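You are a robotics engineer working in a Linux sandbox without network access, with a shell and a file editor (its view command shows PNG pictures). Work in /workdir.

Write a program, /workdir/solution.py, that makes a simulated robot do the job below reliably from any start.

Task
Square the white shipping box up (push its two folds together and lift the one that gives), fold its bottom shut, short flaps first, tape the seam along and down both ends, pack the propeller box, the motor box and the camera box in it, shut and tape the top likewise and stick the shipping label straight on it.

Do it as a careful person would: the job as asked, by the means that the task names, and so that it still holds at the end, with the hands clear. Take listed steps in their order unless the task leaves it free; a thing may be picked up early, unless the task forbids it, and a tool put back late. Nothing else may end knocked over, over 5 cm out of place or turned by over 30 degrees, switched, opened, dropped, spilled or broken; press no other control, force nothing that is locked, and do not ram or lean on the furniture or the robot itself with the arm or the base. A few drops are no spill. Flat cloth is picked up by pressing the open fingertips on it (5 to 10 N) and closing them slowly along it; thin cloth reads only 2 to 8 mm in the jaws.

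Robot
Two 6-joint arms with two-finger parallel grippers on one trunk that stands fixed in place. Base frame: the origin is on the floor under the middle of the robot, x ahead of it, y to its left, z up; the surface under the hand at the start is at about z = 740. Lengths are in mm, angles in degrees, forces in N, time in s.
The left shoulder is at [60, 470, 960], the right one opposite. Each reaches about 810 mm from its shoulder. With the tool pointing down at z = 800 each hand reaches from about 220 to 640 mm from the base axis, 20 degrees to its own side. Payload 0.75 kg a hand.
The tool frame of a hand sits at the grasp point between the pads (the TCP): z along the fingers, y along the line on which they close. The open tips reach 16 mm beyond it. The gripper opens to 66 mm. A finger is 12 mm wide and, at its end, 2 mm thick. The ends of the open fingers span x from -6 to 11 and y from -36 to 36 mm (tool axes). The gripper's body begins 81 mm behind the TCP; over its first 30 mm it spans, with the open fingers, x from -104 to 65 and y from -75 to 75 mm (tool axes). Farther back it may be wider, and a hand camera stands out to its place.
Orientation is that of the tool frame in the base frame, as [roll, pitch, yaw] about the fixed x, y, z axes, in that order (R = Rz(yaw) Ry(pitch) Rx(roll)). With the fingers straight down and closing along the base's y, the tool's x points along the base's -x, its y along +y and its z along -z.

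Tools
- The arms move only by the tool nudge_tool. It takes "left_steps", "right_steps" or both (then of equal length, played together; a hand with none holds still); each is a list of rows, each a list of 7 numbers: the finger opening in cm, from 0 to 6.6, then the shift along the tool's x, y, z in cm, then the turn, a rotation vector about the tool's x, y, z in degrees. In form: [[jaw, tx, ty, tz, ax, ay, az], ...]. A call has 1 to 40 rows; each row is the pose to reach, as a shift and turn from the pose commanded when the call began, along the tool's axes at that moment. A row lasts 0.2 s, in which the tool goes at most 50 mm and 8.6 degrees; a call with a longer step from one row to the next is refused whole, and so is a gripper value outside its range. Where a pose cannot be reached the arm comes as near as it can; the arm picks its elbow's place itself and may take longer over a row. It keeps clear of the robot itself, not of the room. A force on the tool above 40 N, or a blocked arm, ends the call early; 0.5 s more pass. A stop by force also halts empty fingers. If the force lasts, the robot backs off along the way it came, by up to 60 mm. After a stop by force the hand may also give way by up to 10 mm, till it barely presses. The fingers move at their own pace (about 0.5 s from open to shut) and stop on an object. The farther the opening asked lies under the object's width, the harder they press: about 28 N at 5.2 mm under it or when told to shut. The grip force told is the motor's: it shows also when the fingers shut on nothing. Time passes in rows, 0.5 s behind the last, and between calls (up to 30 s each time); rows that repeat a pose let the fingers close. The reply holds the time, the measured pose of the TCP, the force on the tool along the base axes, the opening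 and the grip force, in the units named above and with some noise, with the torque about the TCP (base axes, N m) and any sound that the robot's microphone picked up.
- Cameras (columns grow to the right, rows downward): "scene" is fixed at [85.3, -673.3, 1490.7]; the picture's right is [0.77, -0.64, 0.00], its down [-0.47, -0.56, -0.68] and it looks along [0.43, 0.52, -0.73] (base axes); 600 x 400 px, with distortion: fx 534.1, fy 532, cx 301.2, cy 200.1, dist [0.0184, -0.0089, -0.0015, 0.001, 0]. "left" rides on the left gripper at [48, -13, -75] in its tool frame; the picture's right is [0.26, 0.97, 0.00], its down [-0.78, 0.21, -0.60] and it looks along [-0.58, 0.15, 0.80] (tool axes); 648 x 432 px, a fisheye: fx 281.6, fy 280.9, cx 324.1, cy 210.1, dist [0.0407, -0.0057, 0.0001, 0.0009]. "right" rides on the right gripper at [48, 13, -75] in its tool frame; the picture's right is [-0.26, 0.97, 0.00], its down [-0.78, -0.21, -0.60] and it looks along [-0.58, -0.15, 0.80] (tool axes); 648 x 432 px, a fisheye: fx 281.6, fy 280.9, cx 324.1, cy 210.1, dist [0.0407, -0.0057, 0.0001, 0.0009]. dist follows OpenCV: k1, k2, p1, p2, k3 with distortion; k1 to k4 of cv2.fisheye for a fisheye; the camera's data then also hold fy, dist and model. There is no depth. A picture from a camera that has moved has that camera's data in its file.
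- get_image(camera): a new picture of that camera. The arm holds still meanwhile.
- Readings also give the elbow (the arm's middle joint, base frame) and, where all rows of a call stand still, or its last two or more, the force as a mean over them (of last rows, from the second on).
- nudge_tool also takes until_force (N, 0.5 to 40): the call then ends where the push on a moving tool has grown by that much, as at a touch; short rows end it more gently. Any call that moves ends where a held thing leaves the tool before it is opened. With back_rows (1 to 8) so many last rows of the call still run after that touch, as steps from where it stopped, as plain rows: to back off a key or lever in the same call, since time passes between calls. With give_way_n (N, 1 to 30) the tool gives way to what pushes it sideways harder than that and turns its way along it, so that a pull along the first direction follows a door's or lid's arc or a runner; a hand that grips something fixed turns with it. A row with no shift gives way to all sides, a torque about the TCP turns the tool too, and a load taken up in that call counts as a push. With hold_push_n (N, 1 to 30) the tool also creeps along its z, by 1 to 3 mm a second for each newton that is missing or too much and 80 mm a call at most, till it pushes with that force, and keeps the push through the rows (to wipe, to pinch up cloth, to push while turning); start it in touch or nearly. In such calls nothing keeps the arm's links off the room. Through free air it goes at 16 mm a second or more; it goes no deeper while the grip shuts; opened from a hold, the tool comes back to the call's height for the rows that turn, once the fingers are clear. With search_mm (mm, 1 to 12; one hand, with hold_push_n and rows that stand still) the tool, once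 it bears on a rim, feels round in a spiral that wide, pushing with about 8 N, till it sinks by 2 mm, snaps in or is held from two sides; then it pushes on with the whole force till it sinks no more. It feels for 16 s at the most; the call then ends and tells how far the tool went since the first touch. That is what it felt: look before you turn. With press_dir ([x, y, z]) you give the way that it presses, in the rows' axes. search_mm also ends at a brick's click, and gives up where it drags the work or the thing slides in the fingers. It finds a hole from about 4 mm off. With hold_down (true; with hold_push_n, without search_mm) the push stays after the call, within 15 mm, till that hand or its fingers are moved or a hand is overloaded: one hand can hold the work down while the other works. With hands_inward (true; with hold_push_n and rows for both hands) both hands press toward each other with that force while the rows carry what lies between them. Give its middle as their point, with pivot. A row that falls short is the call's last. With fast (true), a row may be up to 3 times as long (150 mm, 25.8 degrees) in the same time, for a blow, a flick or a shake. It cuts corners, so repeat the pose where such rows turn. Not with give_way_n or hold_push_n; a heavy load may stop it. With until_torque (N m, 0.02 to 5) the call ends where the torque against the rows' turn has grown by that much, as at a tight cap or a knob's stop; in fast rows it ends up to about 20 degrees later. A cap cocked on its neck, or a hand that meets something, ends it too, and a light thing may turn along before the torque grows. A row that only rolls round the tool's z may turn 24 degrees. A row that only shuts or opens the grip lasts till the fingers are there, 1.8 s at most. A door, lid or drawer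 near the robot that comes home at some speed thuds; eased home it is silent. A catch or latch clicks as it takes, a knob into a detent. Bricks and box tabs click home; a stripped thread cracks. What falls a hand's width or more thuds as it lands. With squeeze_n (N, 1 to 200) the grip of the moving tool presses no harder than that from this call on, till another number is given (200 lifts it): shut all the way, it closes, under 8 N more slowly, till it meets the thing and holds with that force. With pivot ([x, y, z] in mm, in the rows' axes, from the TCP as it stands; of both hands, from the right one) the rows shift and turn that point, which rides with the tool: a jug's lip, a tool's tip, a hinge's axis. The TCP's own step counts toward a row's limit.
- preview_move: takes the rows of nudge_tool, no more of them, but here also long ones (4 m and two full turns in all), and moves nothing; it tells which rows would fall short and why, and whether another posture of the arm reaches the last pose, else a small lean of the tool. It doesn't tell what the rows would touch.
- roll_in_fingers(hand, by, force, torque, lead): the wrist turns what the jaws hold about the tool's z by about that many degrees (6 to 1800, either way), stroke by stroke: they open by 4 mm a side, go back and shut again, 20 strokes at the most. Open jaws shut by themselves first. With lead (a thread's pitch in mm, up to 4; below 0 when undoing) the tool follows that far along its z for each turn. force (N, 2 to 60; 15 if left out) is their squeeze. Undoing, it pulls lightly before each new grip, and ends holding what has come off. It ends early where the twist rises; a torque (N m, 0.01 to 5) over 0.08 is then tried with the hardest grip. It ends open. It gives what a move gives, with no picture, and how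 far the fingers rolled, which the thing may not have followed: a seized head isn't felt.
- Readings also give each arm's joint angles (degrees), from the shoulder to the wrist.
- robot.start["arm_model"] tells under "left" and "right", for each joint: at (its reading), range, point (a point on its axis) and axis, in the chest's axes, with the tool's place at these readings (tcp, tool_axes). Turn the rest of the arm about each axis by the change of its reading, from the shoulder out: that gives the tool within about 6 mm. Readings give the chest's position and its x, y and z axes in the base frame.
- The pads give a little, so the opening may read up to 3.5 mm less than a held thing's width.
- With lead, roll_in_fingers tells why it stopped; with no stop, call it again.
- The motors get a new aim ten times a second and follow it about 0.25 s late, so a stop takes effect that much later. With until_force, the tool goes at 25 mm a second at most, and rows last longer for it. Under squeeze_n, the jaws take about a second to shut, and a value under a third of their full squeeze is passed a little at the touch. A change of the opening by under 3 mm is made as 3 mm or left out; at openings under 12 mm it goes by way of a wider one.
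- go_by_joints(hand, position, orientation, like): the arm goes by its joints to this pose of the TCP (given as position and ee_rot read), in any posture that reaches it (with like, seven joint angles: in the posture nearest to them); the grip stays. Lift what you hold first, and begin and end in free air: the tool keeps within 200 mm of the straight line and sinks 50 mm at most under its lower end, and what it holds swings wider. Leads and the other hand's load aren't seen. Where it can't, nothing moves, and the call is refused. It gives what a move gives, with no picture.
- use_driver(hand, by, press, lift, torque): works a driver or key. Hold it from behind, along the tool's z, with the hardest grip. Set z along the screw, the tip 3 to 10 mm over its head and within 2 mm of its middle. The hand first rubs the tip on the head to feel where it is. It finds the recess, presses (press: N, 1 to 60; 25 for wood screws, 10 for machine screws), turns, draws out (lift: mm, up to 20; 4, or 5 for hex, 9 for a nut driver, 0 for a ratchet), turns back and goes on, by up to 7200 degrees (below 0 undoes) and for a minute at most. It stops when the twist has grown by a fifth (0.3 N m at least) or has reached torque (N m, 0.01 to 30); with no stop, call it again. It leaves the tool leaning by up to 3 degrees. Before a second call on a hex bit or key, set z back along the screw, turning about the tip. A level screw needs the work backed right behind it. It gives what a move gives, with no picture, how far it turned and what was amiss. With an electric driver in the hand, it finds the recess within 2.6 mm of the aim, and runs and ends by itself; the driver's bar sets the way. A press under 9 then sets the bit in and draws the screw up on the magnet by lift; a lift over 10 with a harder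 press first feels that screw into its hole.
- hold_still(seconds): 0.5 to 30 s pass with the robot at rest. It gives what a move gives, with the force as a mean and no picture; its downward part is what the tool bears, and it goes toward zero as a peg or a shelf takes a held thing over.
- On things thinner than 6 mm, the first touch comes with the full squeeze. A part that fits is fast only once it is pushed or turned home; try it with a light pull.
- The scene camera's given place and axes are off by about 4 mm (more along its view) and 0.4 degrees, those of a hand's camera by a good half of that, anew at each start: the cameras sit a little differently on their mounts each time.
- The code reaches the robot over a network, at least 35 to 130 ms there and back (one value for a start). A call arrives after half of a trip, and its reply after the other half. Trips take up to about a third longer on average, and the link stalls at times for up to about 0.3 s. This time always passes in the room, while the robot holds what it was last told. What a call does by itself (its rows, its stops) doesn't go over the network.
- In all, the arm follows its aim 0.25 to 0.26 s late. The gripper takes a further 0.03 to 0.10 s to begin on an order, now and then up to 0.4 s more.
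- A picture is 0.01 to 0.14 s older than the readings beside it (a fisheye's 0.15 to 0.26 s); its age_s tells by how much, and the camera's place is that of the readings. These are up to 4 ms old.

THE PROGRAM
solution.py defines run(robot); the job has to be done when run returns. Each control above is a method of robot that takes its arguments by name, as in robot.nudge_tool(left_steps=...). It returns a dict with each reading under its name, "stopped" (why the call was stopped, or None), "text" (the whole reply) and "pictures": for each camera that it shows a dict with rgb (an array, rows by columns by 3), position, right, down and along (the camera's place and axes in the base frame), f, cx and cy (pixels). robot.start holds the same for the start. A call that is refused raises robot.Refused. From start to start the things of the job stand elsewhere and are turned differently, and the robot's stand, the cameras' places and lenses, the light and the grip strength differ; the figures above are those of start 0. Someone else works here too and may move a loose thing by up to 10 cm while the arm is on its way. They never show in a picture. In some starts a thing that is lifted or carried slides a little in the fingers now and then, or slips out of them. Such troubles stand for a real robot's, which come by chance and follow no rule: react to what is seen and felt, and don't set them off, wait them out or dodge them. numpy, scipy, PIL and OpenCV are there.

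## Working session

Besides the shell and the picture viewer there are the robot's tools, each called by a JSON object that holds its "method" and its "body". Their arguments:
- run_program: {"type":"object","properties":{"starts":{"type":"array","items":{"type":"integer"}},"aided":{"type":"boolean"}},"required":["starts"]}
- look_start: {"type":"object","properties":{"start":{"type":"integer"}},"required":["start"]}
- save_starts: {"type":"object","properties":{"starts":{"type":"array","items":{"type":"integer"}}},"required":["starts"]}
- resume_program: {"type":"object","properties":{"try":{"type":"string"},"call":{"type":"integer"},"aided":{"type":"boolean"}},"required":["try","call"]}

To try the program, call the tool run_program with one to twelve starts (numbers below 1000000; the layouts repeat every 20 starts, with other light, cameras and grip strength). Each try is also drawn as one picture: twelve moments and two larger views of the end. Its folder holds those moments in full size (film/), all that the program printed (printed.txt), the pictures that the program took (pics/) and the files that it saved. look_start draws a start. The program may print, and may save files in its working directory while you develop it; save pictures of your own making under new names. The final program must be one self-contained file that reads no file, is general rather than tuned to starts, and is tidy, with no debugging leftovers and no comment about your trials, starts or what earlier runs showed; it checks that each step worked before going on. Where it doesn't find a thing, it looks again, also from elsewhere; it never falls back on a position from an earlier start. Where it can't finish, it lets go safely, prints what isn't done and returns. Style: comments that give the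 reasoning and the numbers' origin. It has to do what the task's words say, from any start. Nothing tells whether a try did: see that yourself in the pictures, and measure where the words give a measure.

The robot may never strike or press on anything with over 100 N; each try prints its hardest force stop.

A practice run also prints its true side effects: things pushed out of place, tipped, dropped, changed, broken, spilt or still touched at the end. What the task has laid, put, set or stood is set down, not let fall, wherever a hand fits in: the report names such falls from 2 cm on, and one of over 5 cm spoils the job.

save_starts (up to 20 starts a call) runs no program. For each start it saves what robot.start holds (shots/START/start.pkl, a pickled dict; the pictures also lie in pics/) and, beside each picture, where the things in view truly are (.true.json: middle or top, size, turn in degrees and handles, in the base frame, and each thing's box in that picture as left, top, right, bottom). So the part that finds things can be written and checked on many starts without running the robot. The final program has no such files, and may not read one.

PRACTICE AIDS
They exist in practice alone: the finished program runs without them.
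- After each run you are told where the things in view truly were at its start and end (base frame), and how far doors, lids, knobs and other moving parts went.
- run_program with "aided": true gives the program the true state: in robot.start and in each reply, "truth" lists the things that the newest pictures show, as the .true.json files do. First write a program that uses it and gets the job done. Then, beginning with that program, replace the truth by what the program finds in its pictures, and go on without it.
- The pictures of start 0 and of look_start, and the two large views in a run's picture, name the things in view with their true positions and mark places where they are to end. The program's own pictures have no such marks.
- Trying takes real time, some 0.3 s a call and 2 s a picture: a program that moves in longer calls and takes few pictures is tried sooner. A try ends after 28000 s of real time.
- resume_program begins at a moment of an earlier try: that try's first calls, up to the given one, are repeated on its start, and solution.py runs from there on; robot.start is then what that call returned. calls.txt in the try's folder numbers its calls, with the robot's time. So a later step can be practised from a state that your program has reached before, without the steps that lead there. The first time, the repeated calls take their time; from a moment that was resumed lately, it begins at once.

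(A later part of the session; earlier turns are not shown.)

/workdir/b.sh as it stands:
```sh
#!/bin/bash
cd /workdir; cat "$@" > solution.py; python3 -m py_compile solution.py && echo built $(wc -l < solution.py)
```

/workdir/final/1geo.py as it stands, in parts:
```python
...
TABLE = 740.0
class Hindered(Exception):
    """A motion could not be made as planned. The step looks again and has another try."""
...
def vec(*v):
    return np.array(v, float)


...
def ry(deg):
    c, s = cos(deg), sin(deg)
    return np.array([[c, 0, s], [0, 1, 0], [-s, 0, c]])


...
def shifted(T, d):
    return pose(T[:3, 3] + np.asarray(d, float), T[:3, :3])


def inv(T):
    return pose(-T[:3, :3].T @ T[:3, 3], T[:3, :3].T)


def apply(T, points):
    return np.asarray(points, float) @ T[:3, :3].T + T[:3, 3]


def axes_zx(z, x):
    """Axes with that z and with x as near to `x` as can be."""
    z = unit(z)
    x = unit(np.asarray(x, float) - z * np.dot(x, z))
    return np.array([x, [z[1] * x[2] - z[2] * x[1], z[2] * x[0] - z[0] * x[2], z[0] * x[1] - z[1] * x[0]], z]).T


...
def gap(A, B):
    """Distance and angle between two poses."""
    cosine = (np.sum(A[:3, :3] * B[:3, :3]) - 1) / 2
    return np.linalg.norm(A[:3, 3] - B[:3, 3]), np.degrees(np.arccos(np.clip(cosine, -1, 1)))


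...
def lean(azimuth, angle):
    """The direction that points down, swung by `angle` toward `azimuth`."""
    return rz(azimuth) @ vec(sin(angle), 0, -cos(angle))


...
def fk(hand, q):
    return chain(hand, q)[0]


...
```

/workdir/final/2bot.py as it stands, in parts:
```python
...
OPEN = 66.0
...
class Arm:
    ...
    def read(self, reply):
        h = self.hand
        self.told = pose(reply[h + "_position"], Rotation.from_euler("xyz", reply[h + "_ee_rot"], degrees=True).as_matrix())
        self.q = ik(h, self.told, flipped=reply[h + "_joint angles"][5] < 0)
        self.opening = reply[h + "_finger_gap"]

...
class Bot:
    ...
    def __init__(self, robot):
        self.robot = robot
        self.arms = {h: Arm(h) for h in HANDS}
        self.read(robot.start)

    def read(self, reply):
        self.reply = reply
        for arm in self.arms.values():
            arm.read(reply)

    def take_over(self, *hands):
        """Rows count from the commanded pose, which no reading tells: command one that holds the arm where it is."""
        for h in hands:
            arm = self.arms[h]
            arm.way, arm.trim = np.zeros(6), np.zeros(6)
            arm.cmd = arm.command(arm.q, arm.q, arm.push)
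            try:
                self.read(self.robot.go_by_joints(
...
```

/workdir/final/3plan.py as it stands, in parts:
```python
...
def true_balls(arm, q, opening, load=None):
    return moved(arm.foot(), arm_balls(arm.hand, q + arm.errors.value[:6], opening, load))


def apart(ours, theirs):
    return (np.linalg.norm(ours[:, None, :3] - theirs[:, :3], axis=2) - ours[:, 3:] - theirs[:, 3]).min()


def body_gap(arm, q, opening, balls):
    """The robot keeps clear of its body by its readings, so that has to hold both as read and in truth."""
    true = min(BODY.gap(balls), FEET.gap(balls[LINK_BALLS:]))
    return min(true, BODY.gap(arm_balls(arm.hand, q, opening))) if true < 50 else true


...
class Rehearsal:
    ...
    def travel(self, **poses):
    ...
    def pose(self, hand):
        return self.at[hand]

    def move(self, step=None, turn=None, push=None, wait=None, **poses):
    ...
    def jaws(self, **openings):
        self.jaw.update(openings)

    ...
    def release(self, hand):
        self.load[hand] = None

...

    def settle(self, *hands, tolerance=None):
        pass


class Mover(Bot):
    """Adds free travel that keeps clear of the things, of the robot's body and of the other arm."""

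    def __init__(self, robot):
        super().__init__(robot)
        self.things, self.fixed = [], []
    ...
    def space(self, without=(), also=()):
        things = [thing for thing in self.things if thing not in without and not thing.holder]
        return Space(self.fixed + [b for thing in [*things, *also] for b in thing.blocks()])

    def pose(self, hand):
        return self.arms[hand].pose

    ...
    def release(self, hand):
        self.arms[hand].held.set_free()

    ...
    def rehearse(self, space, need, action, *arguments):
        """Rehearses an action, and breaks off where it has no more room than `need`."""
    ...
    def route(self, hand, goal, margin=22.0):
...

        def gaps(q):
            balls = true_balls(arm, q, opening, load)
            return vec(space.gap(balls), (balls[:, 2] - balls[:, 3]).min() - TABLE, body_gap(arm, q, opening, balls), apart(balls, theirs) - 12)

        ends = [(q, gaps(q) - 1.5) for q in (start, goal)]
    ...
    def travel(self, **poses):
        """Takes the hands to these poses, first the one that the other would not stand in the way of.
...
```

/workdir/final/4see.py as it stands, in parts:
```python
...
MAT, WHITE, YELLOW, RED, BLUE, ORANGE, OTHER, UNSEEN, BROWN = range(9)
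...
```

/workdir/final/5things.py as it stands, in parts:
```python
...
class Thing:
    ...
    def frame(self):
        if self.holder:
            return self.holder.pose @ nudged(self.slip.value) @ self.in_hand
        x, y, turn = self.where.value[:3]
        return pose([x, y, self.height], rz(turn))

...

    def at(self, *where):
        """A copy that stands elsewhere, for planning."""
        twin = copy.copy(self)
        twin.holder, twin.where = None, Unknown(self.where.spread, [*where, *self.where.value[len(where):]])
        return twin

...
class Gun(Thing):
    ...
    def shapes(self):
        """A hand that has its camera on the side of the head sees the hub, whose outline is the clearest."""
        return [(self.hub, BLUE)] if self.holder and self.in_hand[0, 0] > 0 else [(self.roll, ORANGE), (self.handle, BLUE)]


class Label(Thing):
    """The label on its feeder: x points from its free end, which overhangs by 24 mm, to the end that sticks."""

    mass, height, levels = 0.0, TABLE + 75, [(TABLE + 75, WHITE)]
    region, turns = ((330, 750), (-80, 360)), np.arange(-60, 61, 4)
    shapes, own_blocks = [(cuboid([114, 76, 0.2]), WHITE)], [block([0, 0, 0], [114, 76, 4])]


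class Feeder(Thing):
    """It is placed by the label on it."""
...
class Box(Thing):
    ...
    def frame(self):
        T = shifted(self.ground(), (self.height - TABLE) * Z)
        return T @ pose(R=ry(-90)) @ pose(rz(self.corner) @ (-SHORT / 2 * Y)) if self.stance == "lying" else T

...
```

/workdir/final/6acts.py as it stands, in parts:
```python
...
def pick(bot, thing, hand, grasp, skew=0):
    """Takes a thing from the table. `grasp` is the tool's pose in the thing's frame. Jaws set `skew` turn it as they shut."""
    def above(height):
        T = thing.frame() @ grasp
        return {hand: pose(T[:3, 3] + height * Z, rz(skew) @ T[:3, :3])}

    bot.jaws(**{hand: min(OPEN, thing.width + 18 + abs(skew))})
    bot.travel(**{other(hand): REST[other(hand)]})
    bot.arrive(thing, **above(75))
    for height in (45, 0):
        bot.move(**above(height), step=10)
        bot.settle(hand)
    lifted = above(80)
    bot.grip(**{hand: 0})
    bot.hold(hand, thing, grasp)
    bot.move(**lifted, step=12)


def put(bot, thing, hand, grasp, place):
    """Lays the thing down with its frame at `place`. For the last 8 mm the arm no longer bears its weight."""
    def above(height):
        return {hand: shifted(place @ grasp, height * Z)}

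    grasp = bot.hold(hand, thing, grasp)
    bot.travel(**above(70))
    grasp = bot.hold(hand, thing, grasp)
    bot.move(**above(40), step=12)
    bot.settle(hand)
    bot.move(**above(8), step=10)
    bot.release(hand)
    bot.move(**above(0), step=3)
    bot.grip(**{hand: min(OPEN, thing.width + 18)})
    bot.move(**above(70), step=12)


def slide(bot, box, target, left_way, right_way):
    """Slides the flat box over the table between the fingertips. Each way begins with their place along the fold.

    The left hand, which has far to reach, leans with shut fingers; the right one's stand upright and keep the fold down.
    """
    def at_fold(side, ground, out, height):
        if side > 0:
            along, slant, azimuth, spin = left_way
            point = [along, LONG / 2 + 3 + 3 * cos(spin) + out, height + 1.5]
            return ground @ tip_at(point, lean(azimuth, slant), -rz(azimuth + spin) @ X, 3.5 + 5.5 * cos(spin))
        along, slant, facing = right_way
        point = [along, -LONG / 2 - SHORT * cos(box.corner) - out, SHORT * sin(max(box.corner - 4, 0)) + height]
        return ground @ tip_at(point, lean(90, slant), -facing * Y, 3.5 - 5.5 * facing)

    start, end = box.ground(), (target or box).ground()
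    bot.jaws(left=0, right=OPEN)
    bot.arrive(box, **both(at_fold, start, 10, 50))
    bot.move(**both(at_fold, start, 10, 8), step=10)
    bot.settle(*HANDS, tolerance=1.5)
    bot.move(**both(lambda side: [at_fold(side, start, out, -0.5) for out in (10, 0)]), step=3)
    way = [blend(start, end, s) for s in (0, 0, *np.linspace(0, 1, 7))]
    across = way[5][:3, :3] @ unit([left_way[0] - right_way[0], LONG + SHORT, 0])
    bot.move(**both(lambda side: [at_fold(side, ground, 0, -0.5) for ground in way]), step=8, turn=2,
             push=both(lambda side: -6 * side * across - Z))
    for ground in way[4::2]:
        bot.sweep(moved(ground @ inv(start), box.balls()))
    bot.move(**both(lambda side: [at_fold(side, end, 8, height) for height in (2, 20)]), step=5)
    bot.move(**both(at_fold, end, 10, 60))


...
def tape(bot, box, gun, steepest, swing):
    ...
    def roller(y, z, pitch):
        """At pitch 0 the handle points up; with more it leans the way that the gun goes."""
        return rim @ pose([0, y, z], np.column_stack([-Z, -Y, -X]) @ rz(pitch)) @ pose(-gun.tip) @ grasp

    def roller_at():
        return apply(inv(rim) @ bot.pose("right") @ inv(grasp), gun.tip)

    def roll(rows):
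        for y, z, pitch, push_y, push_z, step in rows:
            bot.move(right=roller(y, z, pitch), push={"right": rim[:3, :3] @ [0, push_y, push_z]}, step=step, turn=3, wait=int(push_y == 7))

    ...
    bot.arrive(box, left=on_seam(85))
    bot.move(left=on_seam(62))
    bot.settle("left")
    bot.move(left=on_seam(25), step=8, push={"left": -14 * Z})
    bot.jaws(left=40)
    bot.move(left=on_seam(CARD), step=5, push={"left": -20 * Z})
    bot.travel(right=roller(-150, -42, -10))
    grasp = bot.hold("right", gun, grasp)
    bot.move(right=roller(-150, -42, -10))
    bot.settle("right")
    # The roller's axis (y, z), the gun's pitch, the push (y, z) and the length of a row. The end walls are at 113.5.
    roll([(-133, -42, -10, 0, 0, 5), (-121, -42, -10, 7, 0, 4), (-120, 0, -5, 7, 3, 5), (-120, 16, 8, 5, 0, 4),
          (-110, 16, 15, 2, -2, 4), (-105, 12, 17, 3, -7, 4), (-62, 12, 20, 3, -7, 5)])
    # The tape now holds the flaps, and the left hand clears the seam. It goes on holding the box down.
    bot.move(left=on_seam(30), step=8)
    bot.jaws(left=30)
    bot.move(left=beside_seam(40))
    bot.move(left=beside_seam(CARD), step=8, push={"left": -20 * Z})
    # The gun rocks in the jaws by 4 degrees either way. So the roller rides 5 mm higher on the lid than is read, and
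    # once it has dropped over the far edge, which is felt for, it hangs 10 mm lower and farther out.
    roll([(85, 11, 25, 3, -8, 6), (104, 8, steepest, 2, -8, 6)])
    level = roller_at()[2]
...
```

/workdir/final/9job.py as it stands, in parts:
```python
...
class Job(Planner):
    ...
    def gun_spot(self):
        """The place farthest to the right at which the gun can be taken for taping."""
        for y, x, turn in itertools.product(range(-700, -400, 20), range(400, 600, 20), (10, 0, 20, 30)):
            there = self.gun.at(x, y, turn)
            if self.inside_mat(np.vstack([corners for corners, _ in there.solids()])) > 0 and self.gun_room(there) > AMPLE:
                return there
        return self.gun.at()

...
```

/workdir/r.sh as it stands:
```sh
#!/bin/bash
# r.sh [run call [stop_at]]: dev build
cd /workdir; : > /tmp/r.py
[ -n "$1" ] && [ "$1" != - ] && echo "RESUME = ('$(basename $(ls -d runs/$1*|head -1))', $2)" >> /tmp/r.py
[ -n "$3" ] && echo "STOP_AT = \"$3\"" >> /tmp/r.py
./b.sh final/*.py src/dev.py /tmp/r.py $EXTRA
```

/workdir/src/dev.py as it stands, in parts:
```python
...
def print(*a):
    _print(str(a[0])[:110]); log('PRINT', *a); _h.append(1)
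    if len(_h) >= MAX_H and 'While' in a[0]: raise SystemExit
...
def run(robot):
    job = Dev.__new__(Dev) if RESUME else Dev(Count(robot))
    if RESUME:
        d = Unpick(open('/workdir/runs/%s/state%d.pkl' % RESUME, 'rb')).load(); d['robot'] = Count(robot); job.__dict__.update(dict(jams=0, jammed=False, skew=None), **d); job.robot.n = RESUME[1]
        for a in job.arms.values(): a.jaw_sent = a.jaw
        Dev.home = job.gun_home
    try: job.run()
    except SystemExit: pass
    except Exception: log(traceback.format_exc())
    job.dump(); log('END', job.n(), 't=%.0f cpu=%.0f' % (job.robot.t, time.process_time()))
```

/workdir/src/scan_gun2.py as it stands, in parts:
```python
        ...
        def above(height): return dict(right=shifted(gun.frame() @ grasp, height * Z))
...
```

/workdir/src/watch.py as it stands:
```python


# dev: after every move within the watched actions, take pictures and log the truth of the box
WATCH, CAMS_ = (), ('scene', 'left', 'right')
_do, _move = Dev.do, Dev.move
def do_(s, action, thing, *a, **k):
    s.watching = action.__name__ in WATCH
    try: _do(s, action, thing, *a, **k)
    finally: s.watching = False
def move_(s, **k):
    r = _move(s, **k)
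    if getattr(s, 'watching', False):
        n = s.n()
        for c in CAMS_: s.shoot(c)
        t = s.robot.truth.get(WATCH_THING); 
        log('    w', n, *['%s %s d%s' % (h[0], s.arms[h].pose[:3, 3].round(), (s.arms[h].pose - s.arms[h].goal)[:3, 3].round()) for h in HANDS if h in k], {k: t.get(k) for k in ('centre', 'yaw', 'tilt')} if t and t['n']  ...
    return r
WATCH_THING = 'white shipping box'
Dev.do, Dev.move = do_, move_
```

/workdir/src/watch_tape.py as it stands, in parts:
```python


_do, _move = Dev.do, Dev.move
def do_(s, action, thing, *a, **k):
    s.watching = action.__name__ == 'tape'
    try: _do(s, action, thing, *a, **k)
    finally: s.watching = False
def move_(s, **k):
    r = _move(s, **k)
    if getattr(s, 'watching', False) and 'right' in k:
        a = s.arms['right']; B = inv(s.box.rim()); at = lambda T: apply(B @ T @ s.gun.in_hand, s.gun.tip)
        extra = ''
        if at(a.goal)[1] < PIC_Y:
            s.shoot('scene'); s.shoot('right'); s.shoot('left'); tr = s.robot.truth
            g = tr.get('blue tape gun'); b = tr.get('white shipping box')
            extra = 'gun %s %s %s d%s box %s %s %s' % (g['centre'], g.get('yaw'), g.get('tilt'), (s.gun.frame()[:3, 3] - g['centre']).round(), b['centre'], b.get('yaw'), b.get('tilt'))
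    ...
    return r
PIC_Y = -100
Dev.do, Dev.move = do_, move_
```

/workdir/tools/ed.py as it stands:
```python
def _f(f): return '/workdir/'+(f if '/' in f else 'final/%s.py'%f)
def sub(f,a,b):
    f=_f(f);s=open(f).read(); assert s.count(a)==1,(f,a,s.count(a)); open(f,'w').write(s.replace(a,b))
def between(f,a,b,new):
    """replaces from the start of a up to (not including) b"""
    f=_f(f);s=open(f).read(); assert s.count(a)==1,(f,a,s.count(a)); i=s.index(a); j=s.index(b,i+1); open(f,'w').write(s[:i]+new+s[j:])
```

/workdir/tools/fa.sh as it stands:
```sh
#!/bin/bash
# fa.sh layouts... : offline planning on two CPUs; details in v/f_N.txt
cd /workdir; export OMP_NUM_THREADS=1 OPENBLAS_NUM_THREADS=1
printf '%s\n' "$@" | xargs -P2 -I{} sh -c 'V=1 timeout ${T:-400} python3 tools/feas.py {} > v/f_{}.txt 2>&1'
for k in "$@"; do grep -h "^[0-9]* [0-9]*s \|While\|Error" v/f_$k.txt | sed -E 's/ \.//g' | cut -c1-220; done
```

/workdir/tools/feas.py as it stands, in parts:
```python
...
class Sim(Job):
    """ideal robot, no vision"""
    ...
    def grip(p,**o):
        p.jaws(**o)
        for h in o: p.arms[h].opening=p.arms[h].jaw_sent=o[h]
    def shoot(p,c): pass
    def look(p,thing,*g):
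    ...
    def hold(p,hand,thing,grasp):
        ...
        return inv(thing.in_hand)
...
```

{"method": "resume_program", "body": {"try": "088_start44", "call": 258, "aided": true}}

```text
start 44: the program ran to its end; ended at 1285 s after 564 calls; force stops 0; side effects: none; picture: runs/091_start44/film.png
truly, at the start (base frame, mm): white shipping box middle [436.0, -221.0, 742.0], turned -79.0 degrees; propeller box middle [444.0, -9.0, 755.0], turned -91.0 degrees; white shipping box inside top [392.0, -229.0, 818.0], turned -79.0 degrees; motor box middle [323.0, -36.0, 760.0], turned -28.0 degrees; camera box middle [382.0, 144.0, 757.0], turned -2.0 degrees; shipping label middle [527.0, 34.0, 815.0], turned -80.0 degrees; white shipping box back bottom flap middle [376.0, -384.0, 751.0], turned to 0.0 degrees (shut 90.0, open 0.0); white shipping box back wall middle [464.0, -368.0, 751.0], turned to 178.0 degrees (shut 90.0, open 0.0); white shipping box right bottom flap middle [387.0, -418.0, 744.0], turned to -0.0 degrees (shut 90.0, open 0.0); label feeder middle [553.0, 38.0, 777.0], turned -80.0 degrees; white shipping box front bottom flap middle [349.0, -237.0, 742.0], turned to 0.0 degrees (shut 90.0, open 0.0); white shipping box right wall middle [470.0, -403.0, 744.0], turned to 2.0 degrees (shut 90.0, open 0.0); white shipping box left bottom flap middle [346.0, -202.0, 748.0], turned to 0.0 degrees (shut 90.0, open 0.0); white shipping box left wall middle [430.0, -186.0, 748.0], turned to 2.0 degrees (shut 90.0, open 0.0); white shipping box back top flap middle [551.0, -352.0, 751.0], turned to 0.0 degrees (shut 90.0, open 0.0); white shipping box right top flap middle [554.0, -387.0, 744.0], turned to -0.0 degrees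 (shut 90.0, open 0.0)
truly, at the end (base frame, mm): white shipping box middle [331.0, -111.0, 866.0], turned -40.0 degrees; propeller box middle [353.0, 283.0, 755.0], turned 0.0 degrees; motor box middle [493.0, 277.0, 760.0], turned 0.0 degrees; camera box middle [382.0, 144.0, 757.0], turned -2.0 degrees; shipping label middle [527.0, 34.0, 815.0], turned -81.0 degrees; blue tape gun middle [434.0, -689.0, 769.0], turned 28.0 degrees; nose camera middle [331.0, 480.0, 750.0], turned -90.0 degrees; purple flight controller middle [330.0, 550.0, 745.0], turned -90.0 degrees; green clip-in battery middle [430.0, 447.0, 754.0], turned -90.0 degrees; top plate middle [433.0, 540.0, 747.0], turned -90.0 degrees; white shipping box left wall middle [298.0, 18.0, 866.0], turned to 87.4 degrees (shut 90.0, open 0.0); speed controller deck middle [375.0, 660.0, 752.0], turned -90.0 degrees
truly, parts that move: white shipping box back bottom flap turns from 90 (shut) to 0 (open) degrees: 0 at the start, -1.6 to 90.5 on the way, 46.7 at the end; white shipping box back wall turns from 90 (shut) to 0 (open) degrees: 178 at the start, 49 to 178 on the way, 92.6 at the end; white shipping box right bottom flap turns from 90 (shut) to 0 (open) degrees: -0 at the start, -0.6 to 155.3 on the way, 97.8 at the end; white shipping box front bottom flap turns from 90 (shut) to 0 (open) degrees: 0 at the start, -1.5 to 90.5 on the way, 46.3 at the end; white shipping box right wall turns from 90 (shut) to 0 (open) degrees: 2 at the start, 2 to 131 on the way, 87.4 at the end; white shipping box left bottom flap turns from 90 (shut) to 0 (open) degrees: 0 at the start, -1 to 155.8 on the way, 98 at the end; white shipping box left wall turns from 90 (shut) to 0 (open) degrees: 2 at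 the start, 2 to 131 on the way, 87.4 at the end; white shipping box back top flap turns from 90 (shut) to 0 (open) degrees: 0 at the start, -0.2 to 1.4 on the way, 1 at the end
While trying to tape the bottom: the tape gun has been moved.
While trying to tape the bottom: the tape gun has been moved.
While trying to tape the bottom: the tape gun has been moved.
```

```bash
cd /workdir; sed -E 's/ +/ /g' $(ls -d runs/* | tail -1)/out.txt | cut -c1-220
```

```text
STEP 258 tape the bottom t=0 cpu=1
(-44, 4, 35, 1) rel [-44.1 -17.8 4.5] off [0.8 5.3 0. ] gap 21.8 F 21.8 piv:51/50 up:51/50 40:41/40 30:35/30 20:35/20 10:24/10 0:13/0
 302 look tape gun [ 437. -695.9 769. ] 12.8 met -1.00 | off [-0. 5.1 0. ] yaw 12.0 tilt 0
(-44, 8, 35, 1) rel [-44.1 -16.5 7.5] off [0.5 4.8 0. ] gap 21.8 F 22.3 piv:42/40 up:42/40 30:33/30 20:36/20 10:25/10 0:14/0
 342 look tape gun [ 437.6 -693.9 769. ] 13.8 met -1.00 | off [0.6 5.1 0. ] yaw 13.0 tilt 0
(-44, 0, 35, 1) rel [-44.4 -17.3 0.1] off [1. 4.6 0. ] gap 21.8 F 22.2 piv:42/40 up:42/40 30:45/31 20:36/20 10:24/10 0:13/0
 376 look tape gun [ 437.8 -693.2 769. ] 14.5 met -1.00 | off [0.8 4.8 0. ] yaw 14.0 tilt 0
(-44, 12, 35, 1) rel [-44.1 -17.6 12.3] off [1. 4.5 0. ] gap 21.8 F 21.8 piv:41/40 up:41/40 30:32/30 20:33/20 10:24/10 0:13/0
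 409 look tape gun [ 437.5 -692.6 769. ] 15.6 met -1.00 | off [0.5 4.4 0. ] yaw 15.0 tilt 0
(-40, 4, 35, 1) rel [-40.1 -16.8 4.1] off [0.5 4.4 0. ] gap 21.8 F 21.8 piv:42/40 up:41/40 30:32/30 20:30/20 10:24/10 0:14/0
 446 look tape gun [ 436.2 -691.6 769. ] 16.1 met -1.00 | off [0.2 4.4 0. ] yaw 15.0 tilt 0
PRINT While trying to tape the bottom: the tape gun has been moved.
 458 look on flaps [382.1 -52.4 49.7 87.4] fl [86. 86. 47. 46.] met -1.00 | off [-1.1 2.3 -0.5] yaw -40.0 tilt 90 BB=47 BW=93 FB=46 LB=98 LW=87 RB=98 RW=87
STEP 458 tape the bottom t=752 cpu=4
(-44, 4, 35, 1) rel [-44. -16.8 3.4] off [0.7 4.2 0. ] gap 21.8 F 22.0 piv:52/50 up:52/50 40:42/40 30:38/30 20:36/20 10:25/9 0:14/0
 499 look tape gun [ 437.7 -690.1 769. ] 16.9 met -1.00 | off [0.7 4.9 0. ] yaw 16.0 tilt 0
(-44, 8, 35, 1) rel [-44.3 -17.5 7.7] off [0.5 4.4 0. ] gap 21.8 F 22.2 piv:42/40 up:42/40 30:33/30 20:35/20 10:25/10 0:13/0
 532 look tape gun [ 436.8 -688.6 769. ] 18.0 met -1.00 | off [-0.2 5.4 0. ] yaw 17.0 tilt 0
(-44, 0, 35, 1) rel [-44.3 -17.3 -0.6] off [0.5 4.1 0. ] gap 21.8 F 21.2 piv:42/40 up:42/40 30:41/30 20:36/20 10:24/10 0:13/0
 569 look tape gun [ 437.5 -687.5 769. ] 18.7 met -1.00 | off [0.5 5.5 0. ] yaw 18.0 tilt 0
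(-44, 12, 35, 1) rel [-44.9 -16.7 12. ] off [1. 5.2 0. ] gap 21.8 F 21.6 piv:41/40 up:41/40 30:31/30 20:29/20 10:24/10 0:13/0
 603 look tape gun [ 438.1 -684.9 769. ] 19.6 met -1.00 | off [0.1 5.1 0. ] yaw 19.0 tilt 0
(-40, 4, 35, 1) rel [-39.5 -17. 3.5] off [0.6 3.8 0. ] gap 22.0 F 21.9 piv:42/41 up:41/40 30:33/30 20:31/20 10:24/10 0:14/0
 636 look tape gun [ 437.1 -683.7 769. ] 21.7 met -1.00 | off [0.1 5.3 0. ] yaw 21.0 tilt 0
PRINT While trying to tape the bottom: the tape gun has been moved.
 647 look on flaps [382. -52.4 49.7 87.5] fl [86. 86. 47. 45.] met -1.00 | off [-1.1 2.3 -0.5] yaw -40.0 tilt 90 BB=47 BW=93 FB=46 LB=98 LW=87 RB=98 RW=87
STEP 647 tape the bottom t=1036 cpu=8
(-44, 4, 35, 1) rel [-43.9 -17.2 3.9] off [0.3 4.2 0. ] gap 21.8 F 22.4 piv:52/50 up:52/50 40:42/40 30:35/30 20:36/20 10:25/10 0:13/0
 684 look tape gun [ 436.7 -683.7 769. ] 23.1 met -1.00 | off [-0.3 5.3 0. ] yaw 22.0 tilt 0
(-44, 8, 35, 1) rel [-44.1 -17.5 8.2] off [0.7 4.7 0. ] gap 21.8 F 21.9 piv:41/40 up:41/40 30:31/30 20:36/20 10:25/10 0:14/0
 719 look tape gun [ 436.8 -684.1 769. ] 24.4 met -1.00 | off [-0.2 4.9 0. ] yaw 23.0 tilt 0
(-44, 0, 35, 1) rel [-43.7 -16.7 -0.4] off [0.7 4. 0. ] gap 21.8 F 22.2 piv:42/40 up:42/40 30:39/30 20:37/20 10:25/10 0:13/0
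(-44, 12, 35, 1) rel [-43.4 -17.2 11.2] off [0.4 4.9 0. ] gap 21.8 F 22.3 piv:42/40 up:41/40 30:32/30 20:32/20 10:24/10 0:13/0
 783 look tape gun [ 434. -683.5 769. ] 27.8 met -1.00 | off [-0. 5.5 0. ] yaw 27.0 tilt 0
(-40, 4, 35, 1) rel [-39.6 -17.3 4.2] off [0.7 4.4 0. ] gap 21.8 F 22.1 piv:41/40 up:41/40 30:31/30 20:37/20 10:25/10 0:14/0
 818 look tape gun [ 433.6 -683.3 769. ] 29.1 met -1.00 | off [-0.4 5.7 0. ] yaw 28.0 tilt 0
PRINT While trying to tape the bottom: the tape gun has been moved.
END 822 t=1284 cpu=10
```

```bash
cd /workdir
cat > /tmp/g.py <<'EOF'
import sys,os
sys.argv=['x']
exec(open('/workdir/tools/feas.py').read().split("if __name__")[0])
HEAD=vec(149,0,-28)
def pk(bot,gun,grasp,hang):
    pick(bot,gun,'right',grasp) if 0 else None
    G=gun.frame()
    bot.jaws(right=39);bot.travel(right=shifted(G@grasp,75*Z));bot.move(right=G@grasp);bot.hold('right',gun,grasp)
    t=lambda a,up=0: shifted(G@pose(HEAD,ry(a))@pose(-HEAD)@grasp,up*Z)
    bot.move(right=[t(a) for a in np.linspace(0,hang,6)]+[t(hang,35)])
opts=[(sl,sg,h) for sg in (1,-1) for sl in (35,20,10,0) for h in (60,45)]
print(' '*28,*['%d%s%d'%(a,'f' if b>0 else 'p',c) for a,b,c in opts])
for k in L:
    p=Sim(k)
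    for g in (p.gun,p.gun_spot()):
        r=[p.rehearse(p.space([p.gun]),-99,pk,g,pose([-44,-17,4],axes_zx(lean(0,sl),sg*X)),h).room for sl,sg,h in opts]
        print(k,'%-24s'%g.where.value,*['%5.0f'%min(x,99) for x in r])
EOF
python3 /tmp/g.py
```

```text
                             35f60 35f45 20f60 20f45 10f60 10f45 0f60 0f45 35p60 35p45 20p60 20p45 10p60 10p45 0p60 0p45
20 [ 429. -530.    6.]        -12    -7   -46   -11   -87   -11  -107   -12   -12    12   -46     9   -87    27  -107    -8
20 [ 400. -700.   20.]         34    34    -2    44   -37    50   -60    24    38    63    -2    68   -37    50   -60    24
21 [ 385. -485.   14.]        -22   -22    -1    -1   -21     2   -52     1    -4    -4    -1    -1   -21    20   -52    24
21 [ 420. -700.   10.]          7    26   -39    44   -54    30   -67     1     7    59   -39    49   -54    30   -67     1
22 [ 347. -553.   17.]        -44   -44    -7    -7     4    15   -22    30    16    16    23    23     4    29   -22    30
22 [ 500. -640.    0.]        -55    26   -89   -16  -102   -38  -118   -58   -55    26   -89   -16  -102   -38  -118   -58
23 [ 435. -496.    3.]        -46   -14   -74   -13   -95   -13  -107   -20   -46   -14   -74     2   -95    17  -107   -20
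23 [ 420. -680.    0.]        -11    19   -61    37   -79     5   -96   -36   -11    43   -61    43   -79     5   -96   -36
24 [ 561. -544.   -3.]        -93   -16  -122   -43  -143   -69  -101   -90   -93   -16  -122   -43  -143   -69  -101   -90
24 [ 440. -700.   10.]        -22    43   -48    32   -64     2   -78   -49   -22    56   -48    32   -64     2   -78   -49
25 [ 395. -417.   -7.]        -24   -10   -15   -12   -52   -13   -89   -14   -24   -10   -15     4   -52    35   -89     5
25 [ 420. -580.    0.]         -4    13   -72     9   -94     9  -105   -19    -4    19   -72    22   -94    17  -105   -19
26 [ 369. -563.   11.]        -32   -32    -4    -4   -17     6   -45     5    21    36    13    23   -17    35   -45    30
26 [ 400. -700.   20.]         34    34     3    44   -28    53   -59    28    38    63     3    68   -28    53   -59    28
27 [ 556. -577.   -3.]        -93    -9  -123   -44  -143   -69  -101   -91   -93    -1  -123   -44  -143   -69  -101   -91
27 [ 440. -700.   10.]        -23    47   -49    32   -65     3   -79   -50   -23    58   -49    32   -65     3   -79   -50
28 [ 416. -507.   23.]         23    28   -10    29   -47    34   -91    12    23    34   -10    29   -47    34   -91    12
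28 [ 420. -620.   10.]         21    21   -40    39   -75    31   -90    -1    28    46   -40    42   -75    31   -90    -1
29 [ 437. -505.   13.]          1    12   -62     7   -94     6  -104   -17     1    23   -62    25   -94    17  -104   -17
29 [ 420. -680.    0.]        -15    19   -64    36   -82     2   -99   -39   -15    44   -64    39   -82     2   -99   -39
30 [ 417. -566.   11.]         17    17   -17    22   -61    30   -96     9    17    31   -17    22   -61    41   -96     9
30 [ 580. -700.    0.]       -139   -59  -110  -100  -134  -118  -155  -140  -139   -59  -110  -100  -134  -118  -155  -140
31 [ 552. -450.    3.]        -78   -67  -108   -29  -129   -54  -145   -76   -78   -67  -108   -29  -129   -54  -145   -76
31 [ 520. -640.    0.]        -73    15  -101   -26  -121   -50  -137   -70   -73    15  -101   -26  -121   -50  -137   -70
32 [ 408. -559.    3.]         -3    -0   -16     6   -59     9  -101     8    -3    12   -16     6   -59    34  -101     9
32 [ 400. -700.   20.]         34    34     5    51   -26    56   -55    30    38    63     5    68   -26    56   -55    30
33 [ 473. -564.   11.]        -34    26   -65    23   -85   -11  -103   -70   -34    32   -65    33   -85   -11  -103   -70
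33 [ 440. -700.   10.]        -25    47   -52    32   -68    -5   -81   -53   -25    59   -52    32   -68    -5   -81   -53
34 [ 486. -510.   -3.]        -70   -62   -74   -33   -96   -33  -110   -81   -70   -62   -74    17   -96   -31  -110   -81
34 [ 440. -620.   10.]          1    39   -63    33   -81    10   -97   -27     1    44   -63    46   -81    10   -97   -27
35 [ 489. -484.    7.]        -34   -18   -66    -8   -88   -23  -101   -73   -34   -18   -66    16   -88   -23  -101   -73
35 [ 420. -680.    0.]         -6    19   -57    37   -75    10   -91   -31    -6    44   -57    44   -75    10   -91   -31
36 [ 369. -597.    6.]        -39   -39    -5    -5   -21    18   -50    17    23    29    11    22   -21    36   -50    29
36 [ 560. -680.    0.]       -114   -34  -150   -75  -109   -99  -130  -115  -114   -34  -150   -75  -109   -99  -130  -115
37 [ 454. -498.   11.]        -13     2   -63    -1   -84    -2  -104   -20   -13    10   -63    10   -84    18  -104   -20
37 [ 440. -680.    0.]        -23    37   -53    33   -72    -1   -89   -57   -23    43   -53    33   -72    -1   -89   -57
38 [ 434. -587.    1.]         -1     8   -67     4   -88     3  -107   -23    -1    19   -67    21   -88    14  -107   -23
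38 [ 400. -580.   30.]         22    22    15    33   -12    33   -37    33     1    33   -21    31   -28    15   -37     3
39 [ 527. -585.   29.]        -44    32   -73    -2   -88   -27  -101   -43   -44    32   -73    -2   -88   -27  -101   -43
39 [ 480. -700.   10.]        -47    32   -77   -12   -93   -30  -102   -47   -47    32   -77   -12   -93   -30  -102   -47
```

```bash
cd /workdir; sed -n 1,14p final/1geo.py; cat > /tmp/e.py <<'EOF'
exec(open('/workdir/tools/ed.py').read())
sub('5things','''    def at(self, *where):
        """A copy that stands elsewhere, for planning."""''','''    def ascent(self, grasp):
        """The poses through which it is lifted, relative to where it lies."""
        return [pose(height * Z) for height in (8, 40, 75)]

    def at(self, *where):
        """A copy that stands elsewhere, for planning."""''')
sub('5things','''[(self.roll, ORANGE), (self.handle, BLUE)]

''','''[(self.roll, ORANGE), (self.handle, BLUE)]

    def ascent(self, grasp):
        """A weak grip lets the head sag unless it hangs by 40 degrees or more. That is harmless in the plain grasp, but
        for taping the gun is raised by its handle while the head still rests on the table."""
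        if grasp[0, 0] < 0:
            return super().ascent(grasp)
        head = vec(149, 0, -28)
        stages = (3, 0, 0), (16, 0, 0), (29, 0, 0), (42, 0, 2), (46, -10, 12), (52, -50, 40)
        return [pose(head + [x, 0, z], ry(angle)) @ pose(-head) for angle, x, z in stages]

''')
sub('6acts','''    lifted = above(80)
    bot.grip(**{hand: 0})
    bot.hold(hand, thing, grasp)
    bot.move(**lifted, step=12)
''','''    lifted = [above(0)[hand] @ inv(grasp) @ T @ grasp for T in thing.ascent(grasp)]
    bot.grip(**{hand: 0})
    bot.hold(hand, thing, grasp)
    bot.move(**{hand: lifted}, step=12, turn=4)
''')
between('6acts','''    """Lays the thing down with its frame''','''def slide(''','''    """Lays the thing down with its frame at `place`. For the last few mm the arm no longer bears its weight."""
    grasp = bot.hold(hand, thing, grasp)
    *low, near, high = (place @ T for T in thing.ascent(grasp))
    bot.travel(**{hand: high @ grasp})
    grasp = bot.hold(hand, thing, grasp)
    bot.move(**{hand: near @ grasp}, step=12)
    bot.settle(hand)
    bot.move(**{hand: [T @ grasp for T in low[::-1]]}, step=10, turn=4)
    bot.release(hand)
    bot.move(**{hand: place @ grasp}, step=3)
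    bot.grip(**{hand: min(OPEN, thing.width + 18)})
    bot.move(**{hand: shifted(place @ grasp, 70 * Z)}, step=12)


''')
sub('6acts','''    roll([(-133, -42, -10, 0, 0, 5), (-121, -42, -10, 7, 0, 4), (-120, 0, -5, 7, 3, 5), (-120, 16, 8, 5, 0, 4),
          (-110, 16, 15, 2, -2, 4), (-105, 12, 17, 3, -7, 4), (-62, 12, 20, 3, -7, 5)])
''','''    # The first one is felt for, and pressed harder until tape is heard to rip off the roll.
    for push in (7, 9, 11):
        roll([(-133, -42, -10, 0, 0, 5), (-121, -42, -10, 7, 0, 4)])
        inside = roller_at()[1] + 4
        roll([(inside, -42, -10, push, 0, 4), (inside, 0, -5, push, 3, 5)])
        if bot.heard("rip"):
            break
        roll([(-133, 0, -5, 0, 0, 5)])
    else:
        raise Hindered("the tape does not stick")
    roll([(-120, 16, 8, 5, 0, 4), (-110, 16, 15, 2, -2, 4), (-105, 12, 17, 3, -7, 4), (-62, 12, 20, 3, -7, 5)])
''')
sub('6acts','wait=int(push_y == 7))','wait=int(push_y > 6))')
sub('6acts','''    bot.move(right=roller(-150, -42, -10))
    bot.settle("right")
''','''    bot.move(right=roller(-150, -42, -10))
    bot.settle("right")
    bot.listen()
''')
sub('2bot','''        self.robot = robot
''','''        self.robot, self.sounds = robot, []
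''')
sub('2bot','''        self.reply = reply
        for arm in self.arms.values():
            arm.read(reply)
''','''        self.reply = reply
        self.sounds += [line for line in reply["text"].splitlines() if line.startswith("heard")]
        for arm in self.arms.values():
            arm.read(reply)

    def listen(self):
        self.sounds = []

    def heard(self, sound):
        return any(sound in line for line in self.sounds)
''')
sub('3plan','''    def settle(self, *hands, tolerance=None):
        pass
''','''    def settle(self, *hands, tolerance=None):
        pass

    def listen(self):
        pass

    def heard(self, sound):
        return True
''')
sub('3plan','''        def gaps(q):
            balls = true_balls(arm, q, opening, load)
            return vec(space.gap(balls), (balls[:, 2] - balls[:, 3]).min() - TABLE, body_gap(arm, q, opening, balls), apart(balls, theirs) - 12)
''','''        def lever(q):
            """With this lever (mm) the load's weight would turn it between the pads."""
            if not arm.held:
                return 0
            return abs(np.cross(apply(arm.held.in_hand, arm.held.middle) - [3.5, 0, 6], fk(hand, q)[2, :3])[1])

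        # The weakest grip bears the tape gun on a lever of 45 mm.
        longest = max(40, lever(start), lever(goal)) + 1

        def gaps(q):
            balls = true_balls(arm, q, opening, load)
            return vec(space.gap(balls), (balls[:, 2] - balls[:, 3]).min() - TABLE, body_gap(arm, q, opening, balls),
                       apart(balls, theirs) - 12, 99 * (lever(q) < longest))
''')
EOF
python3 /tmp/e.py; sed -i 's/job.__dict__.update(dict(jams=0, jammed=False, skew=None), \*\*d)/job.__dict__.update(dict(sounds=[]), **d)/' src/dev.py; grep -n "dict(sounds" src/dev.py | wc -l; tools/fa.sh 30 36; grep -c . v/f_30.txt
```

```text
"""Squares up the flat shipping box, shuts and tapes its bottom, packs it, shuts and tapes its top and labels it.

Lengths are in mm, angles in degrees, forces in N. Poses are 4 x 4 matrices in the base frame.
"""
import collections
import contextlib
import copy
import functools
import itertools

import cv2
import numpy as np
from scipy.spatial.transform import Rotation

1
While trying to tape the bottom: the tape does not stick.
30 6s park:p park:m slide:16 carry:28 park:c carry:24
While trying to tape the bottom: the tape does not stick.
36 12s park:m park:c slide:12 carry:28 carry:24
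8
```

```bash
cd /workdir; sed -i 's/    def shoot(p,c): pass/    def shoot(p,c): pass\n    def heard(p,s): return True/' tools/feas.py; tools/fa.sh 30 36; ./r.sh
```

```text
30 60s park:p park:m slide:16 carry:28 park:c carry:24 carry:28 carry:32
36 73s park:m park:c slide:12 carry:28 carry:24 pick:3 carry:18 shove:10
built 2383
```

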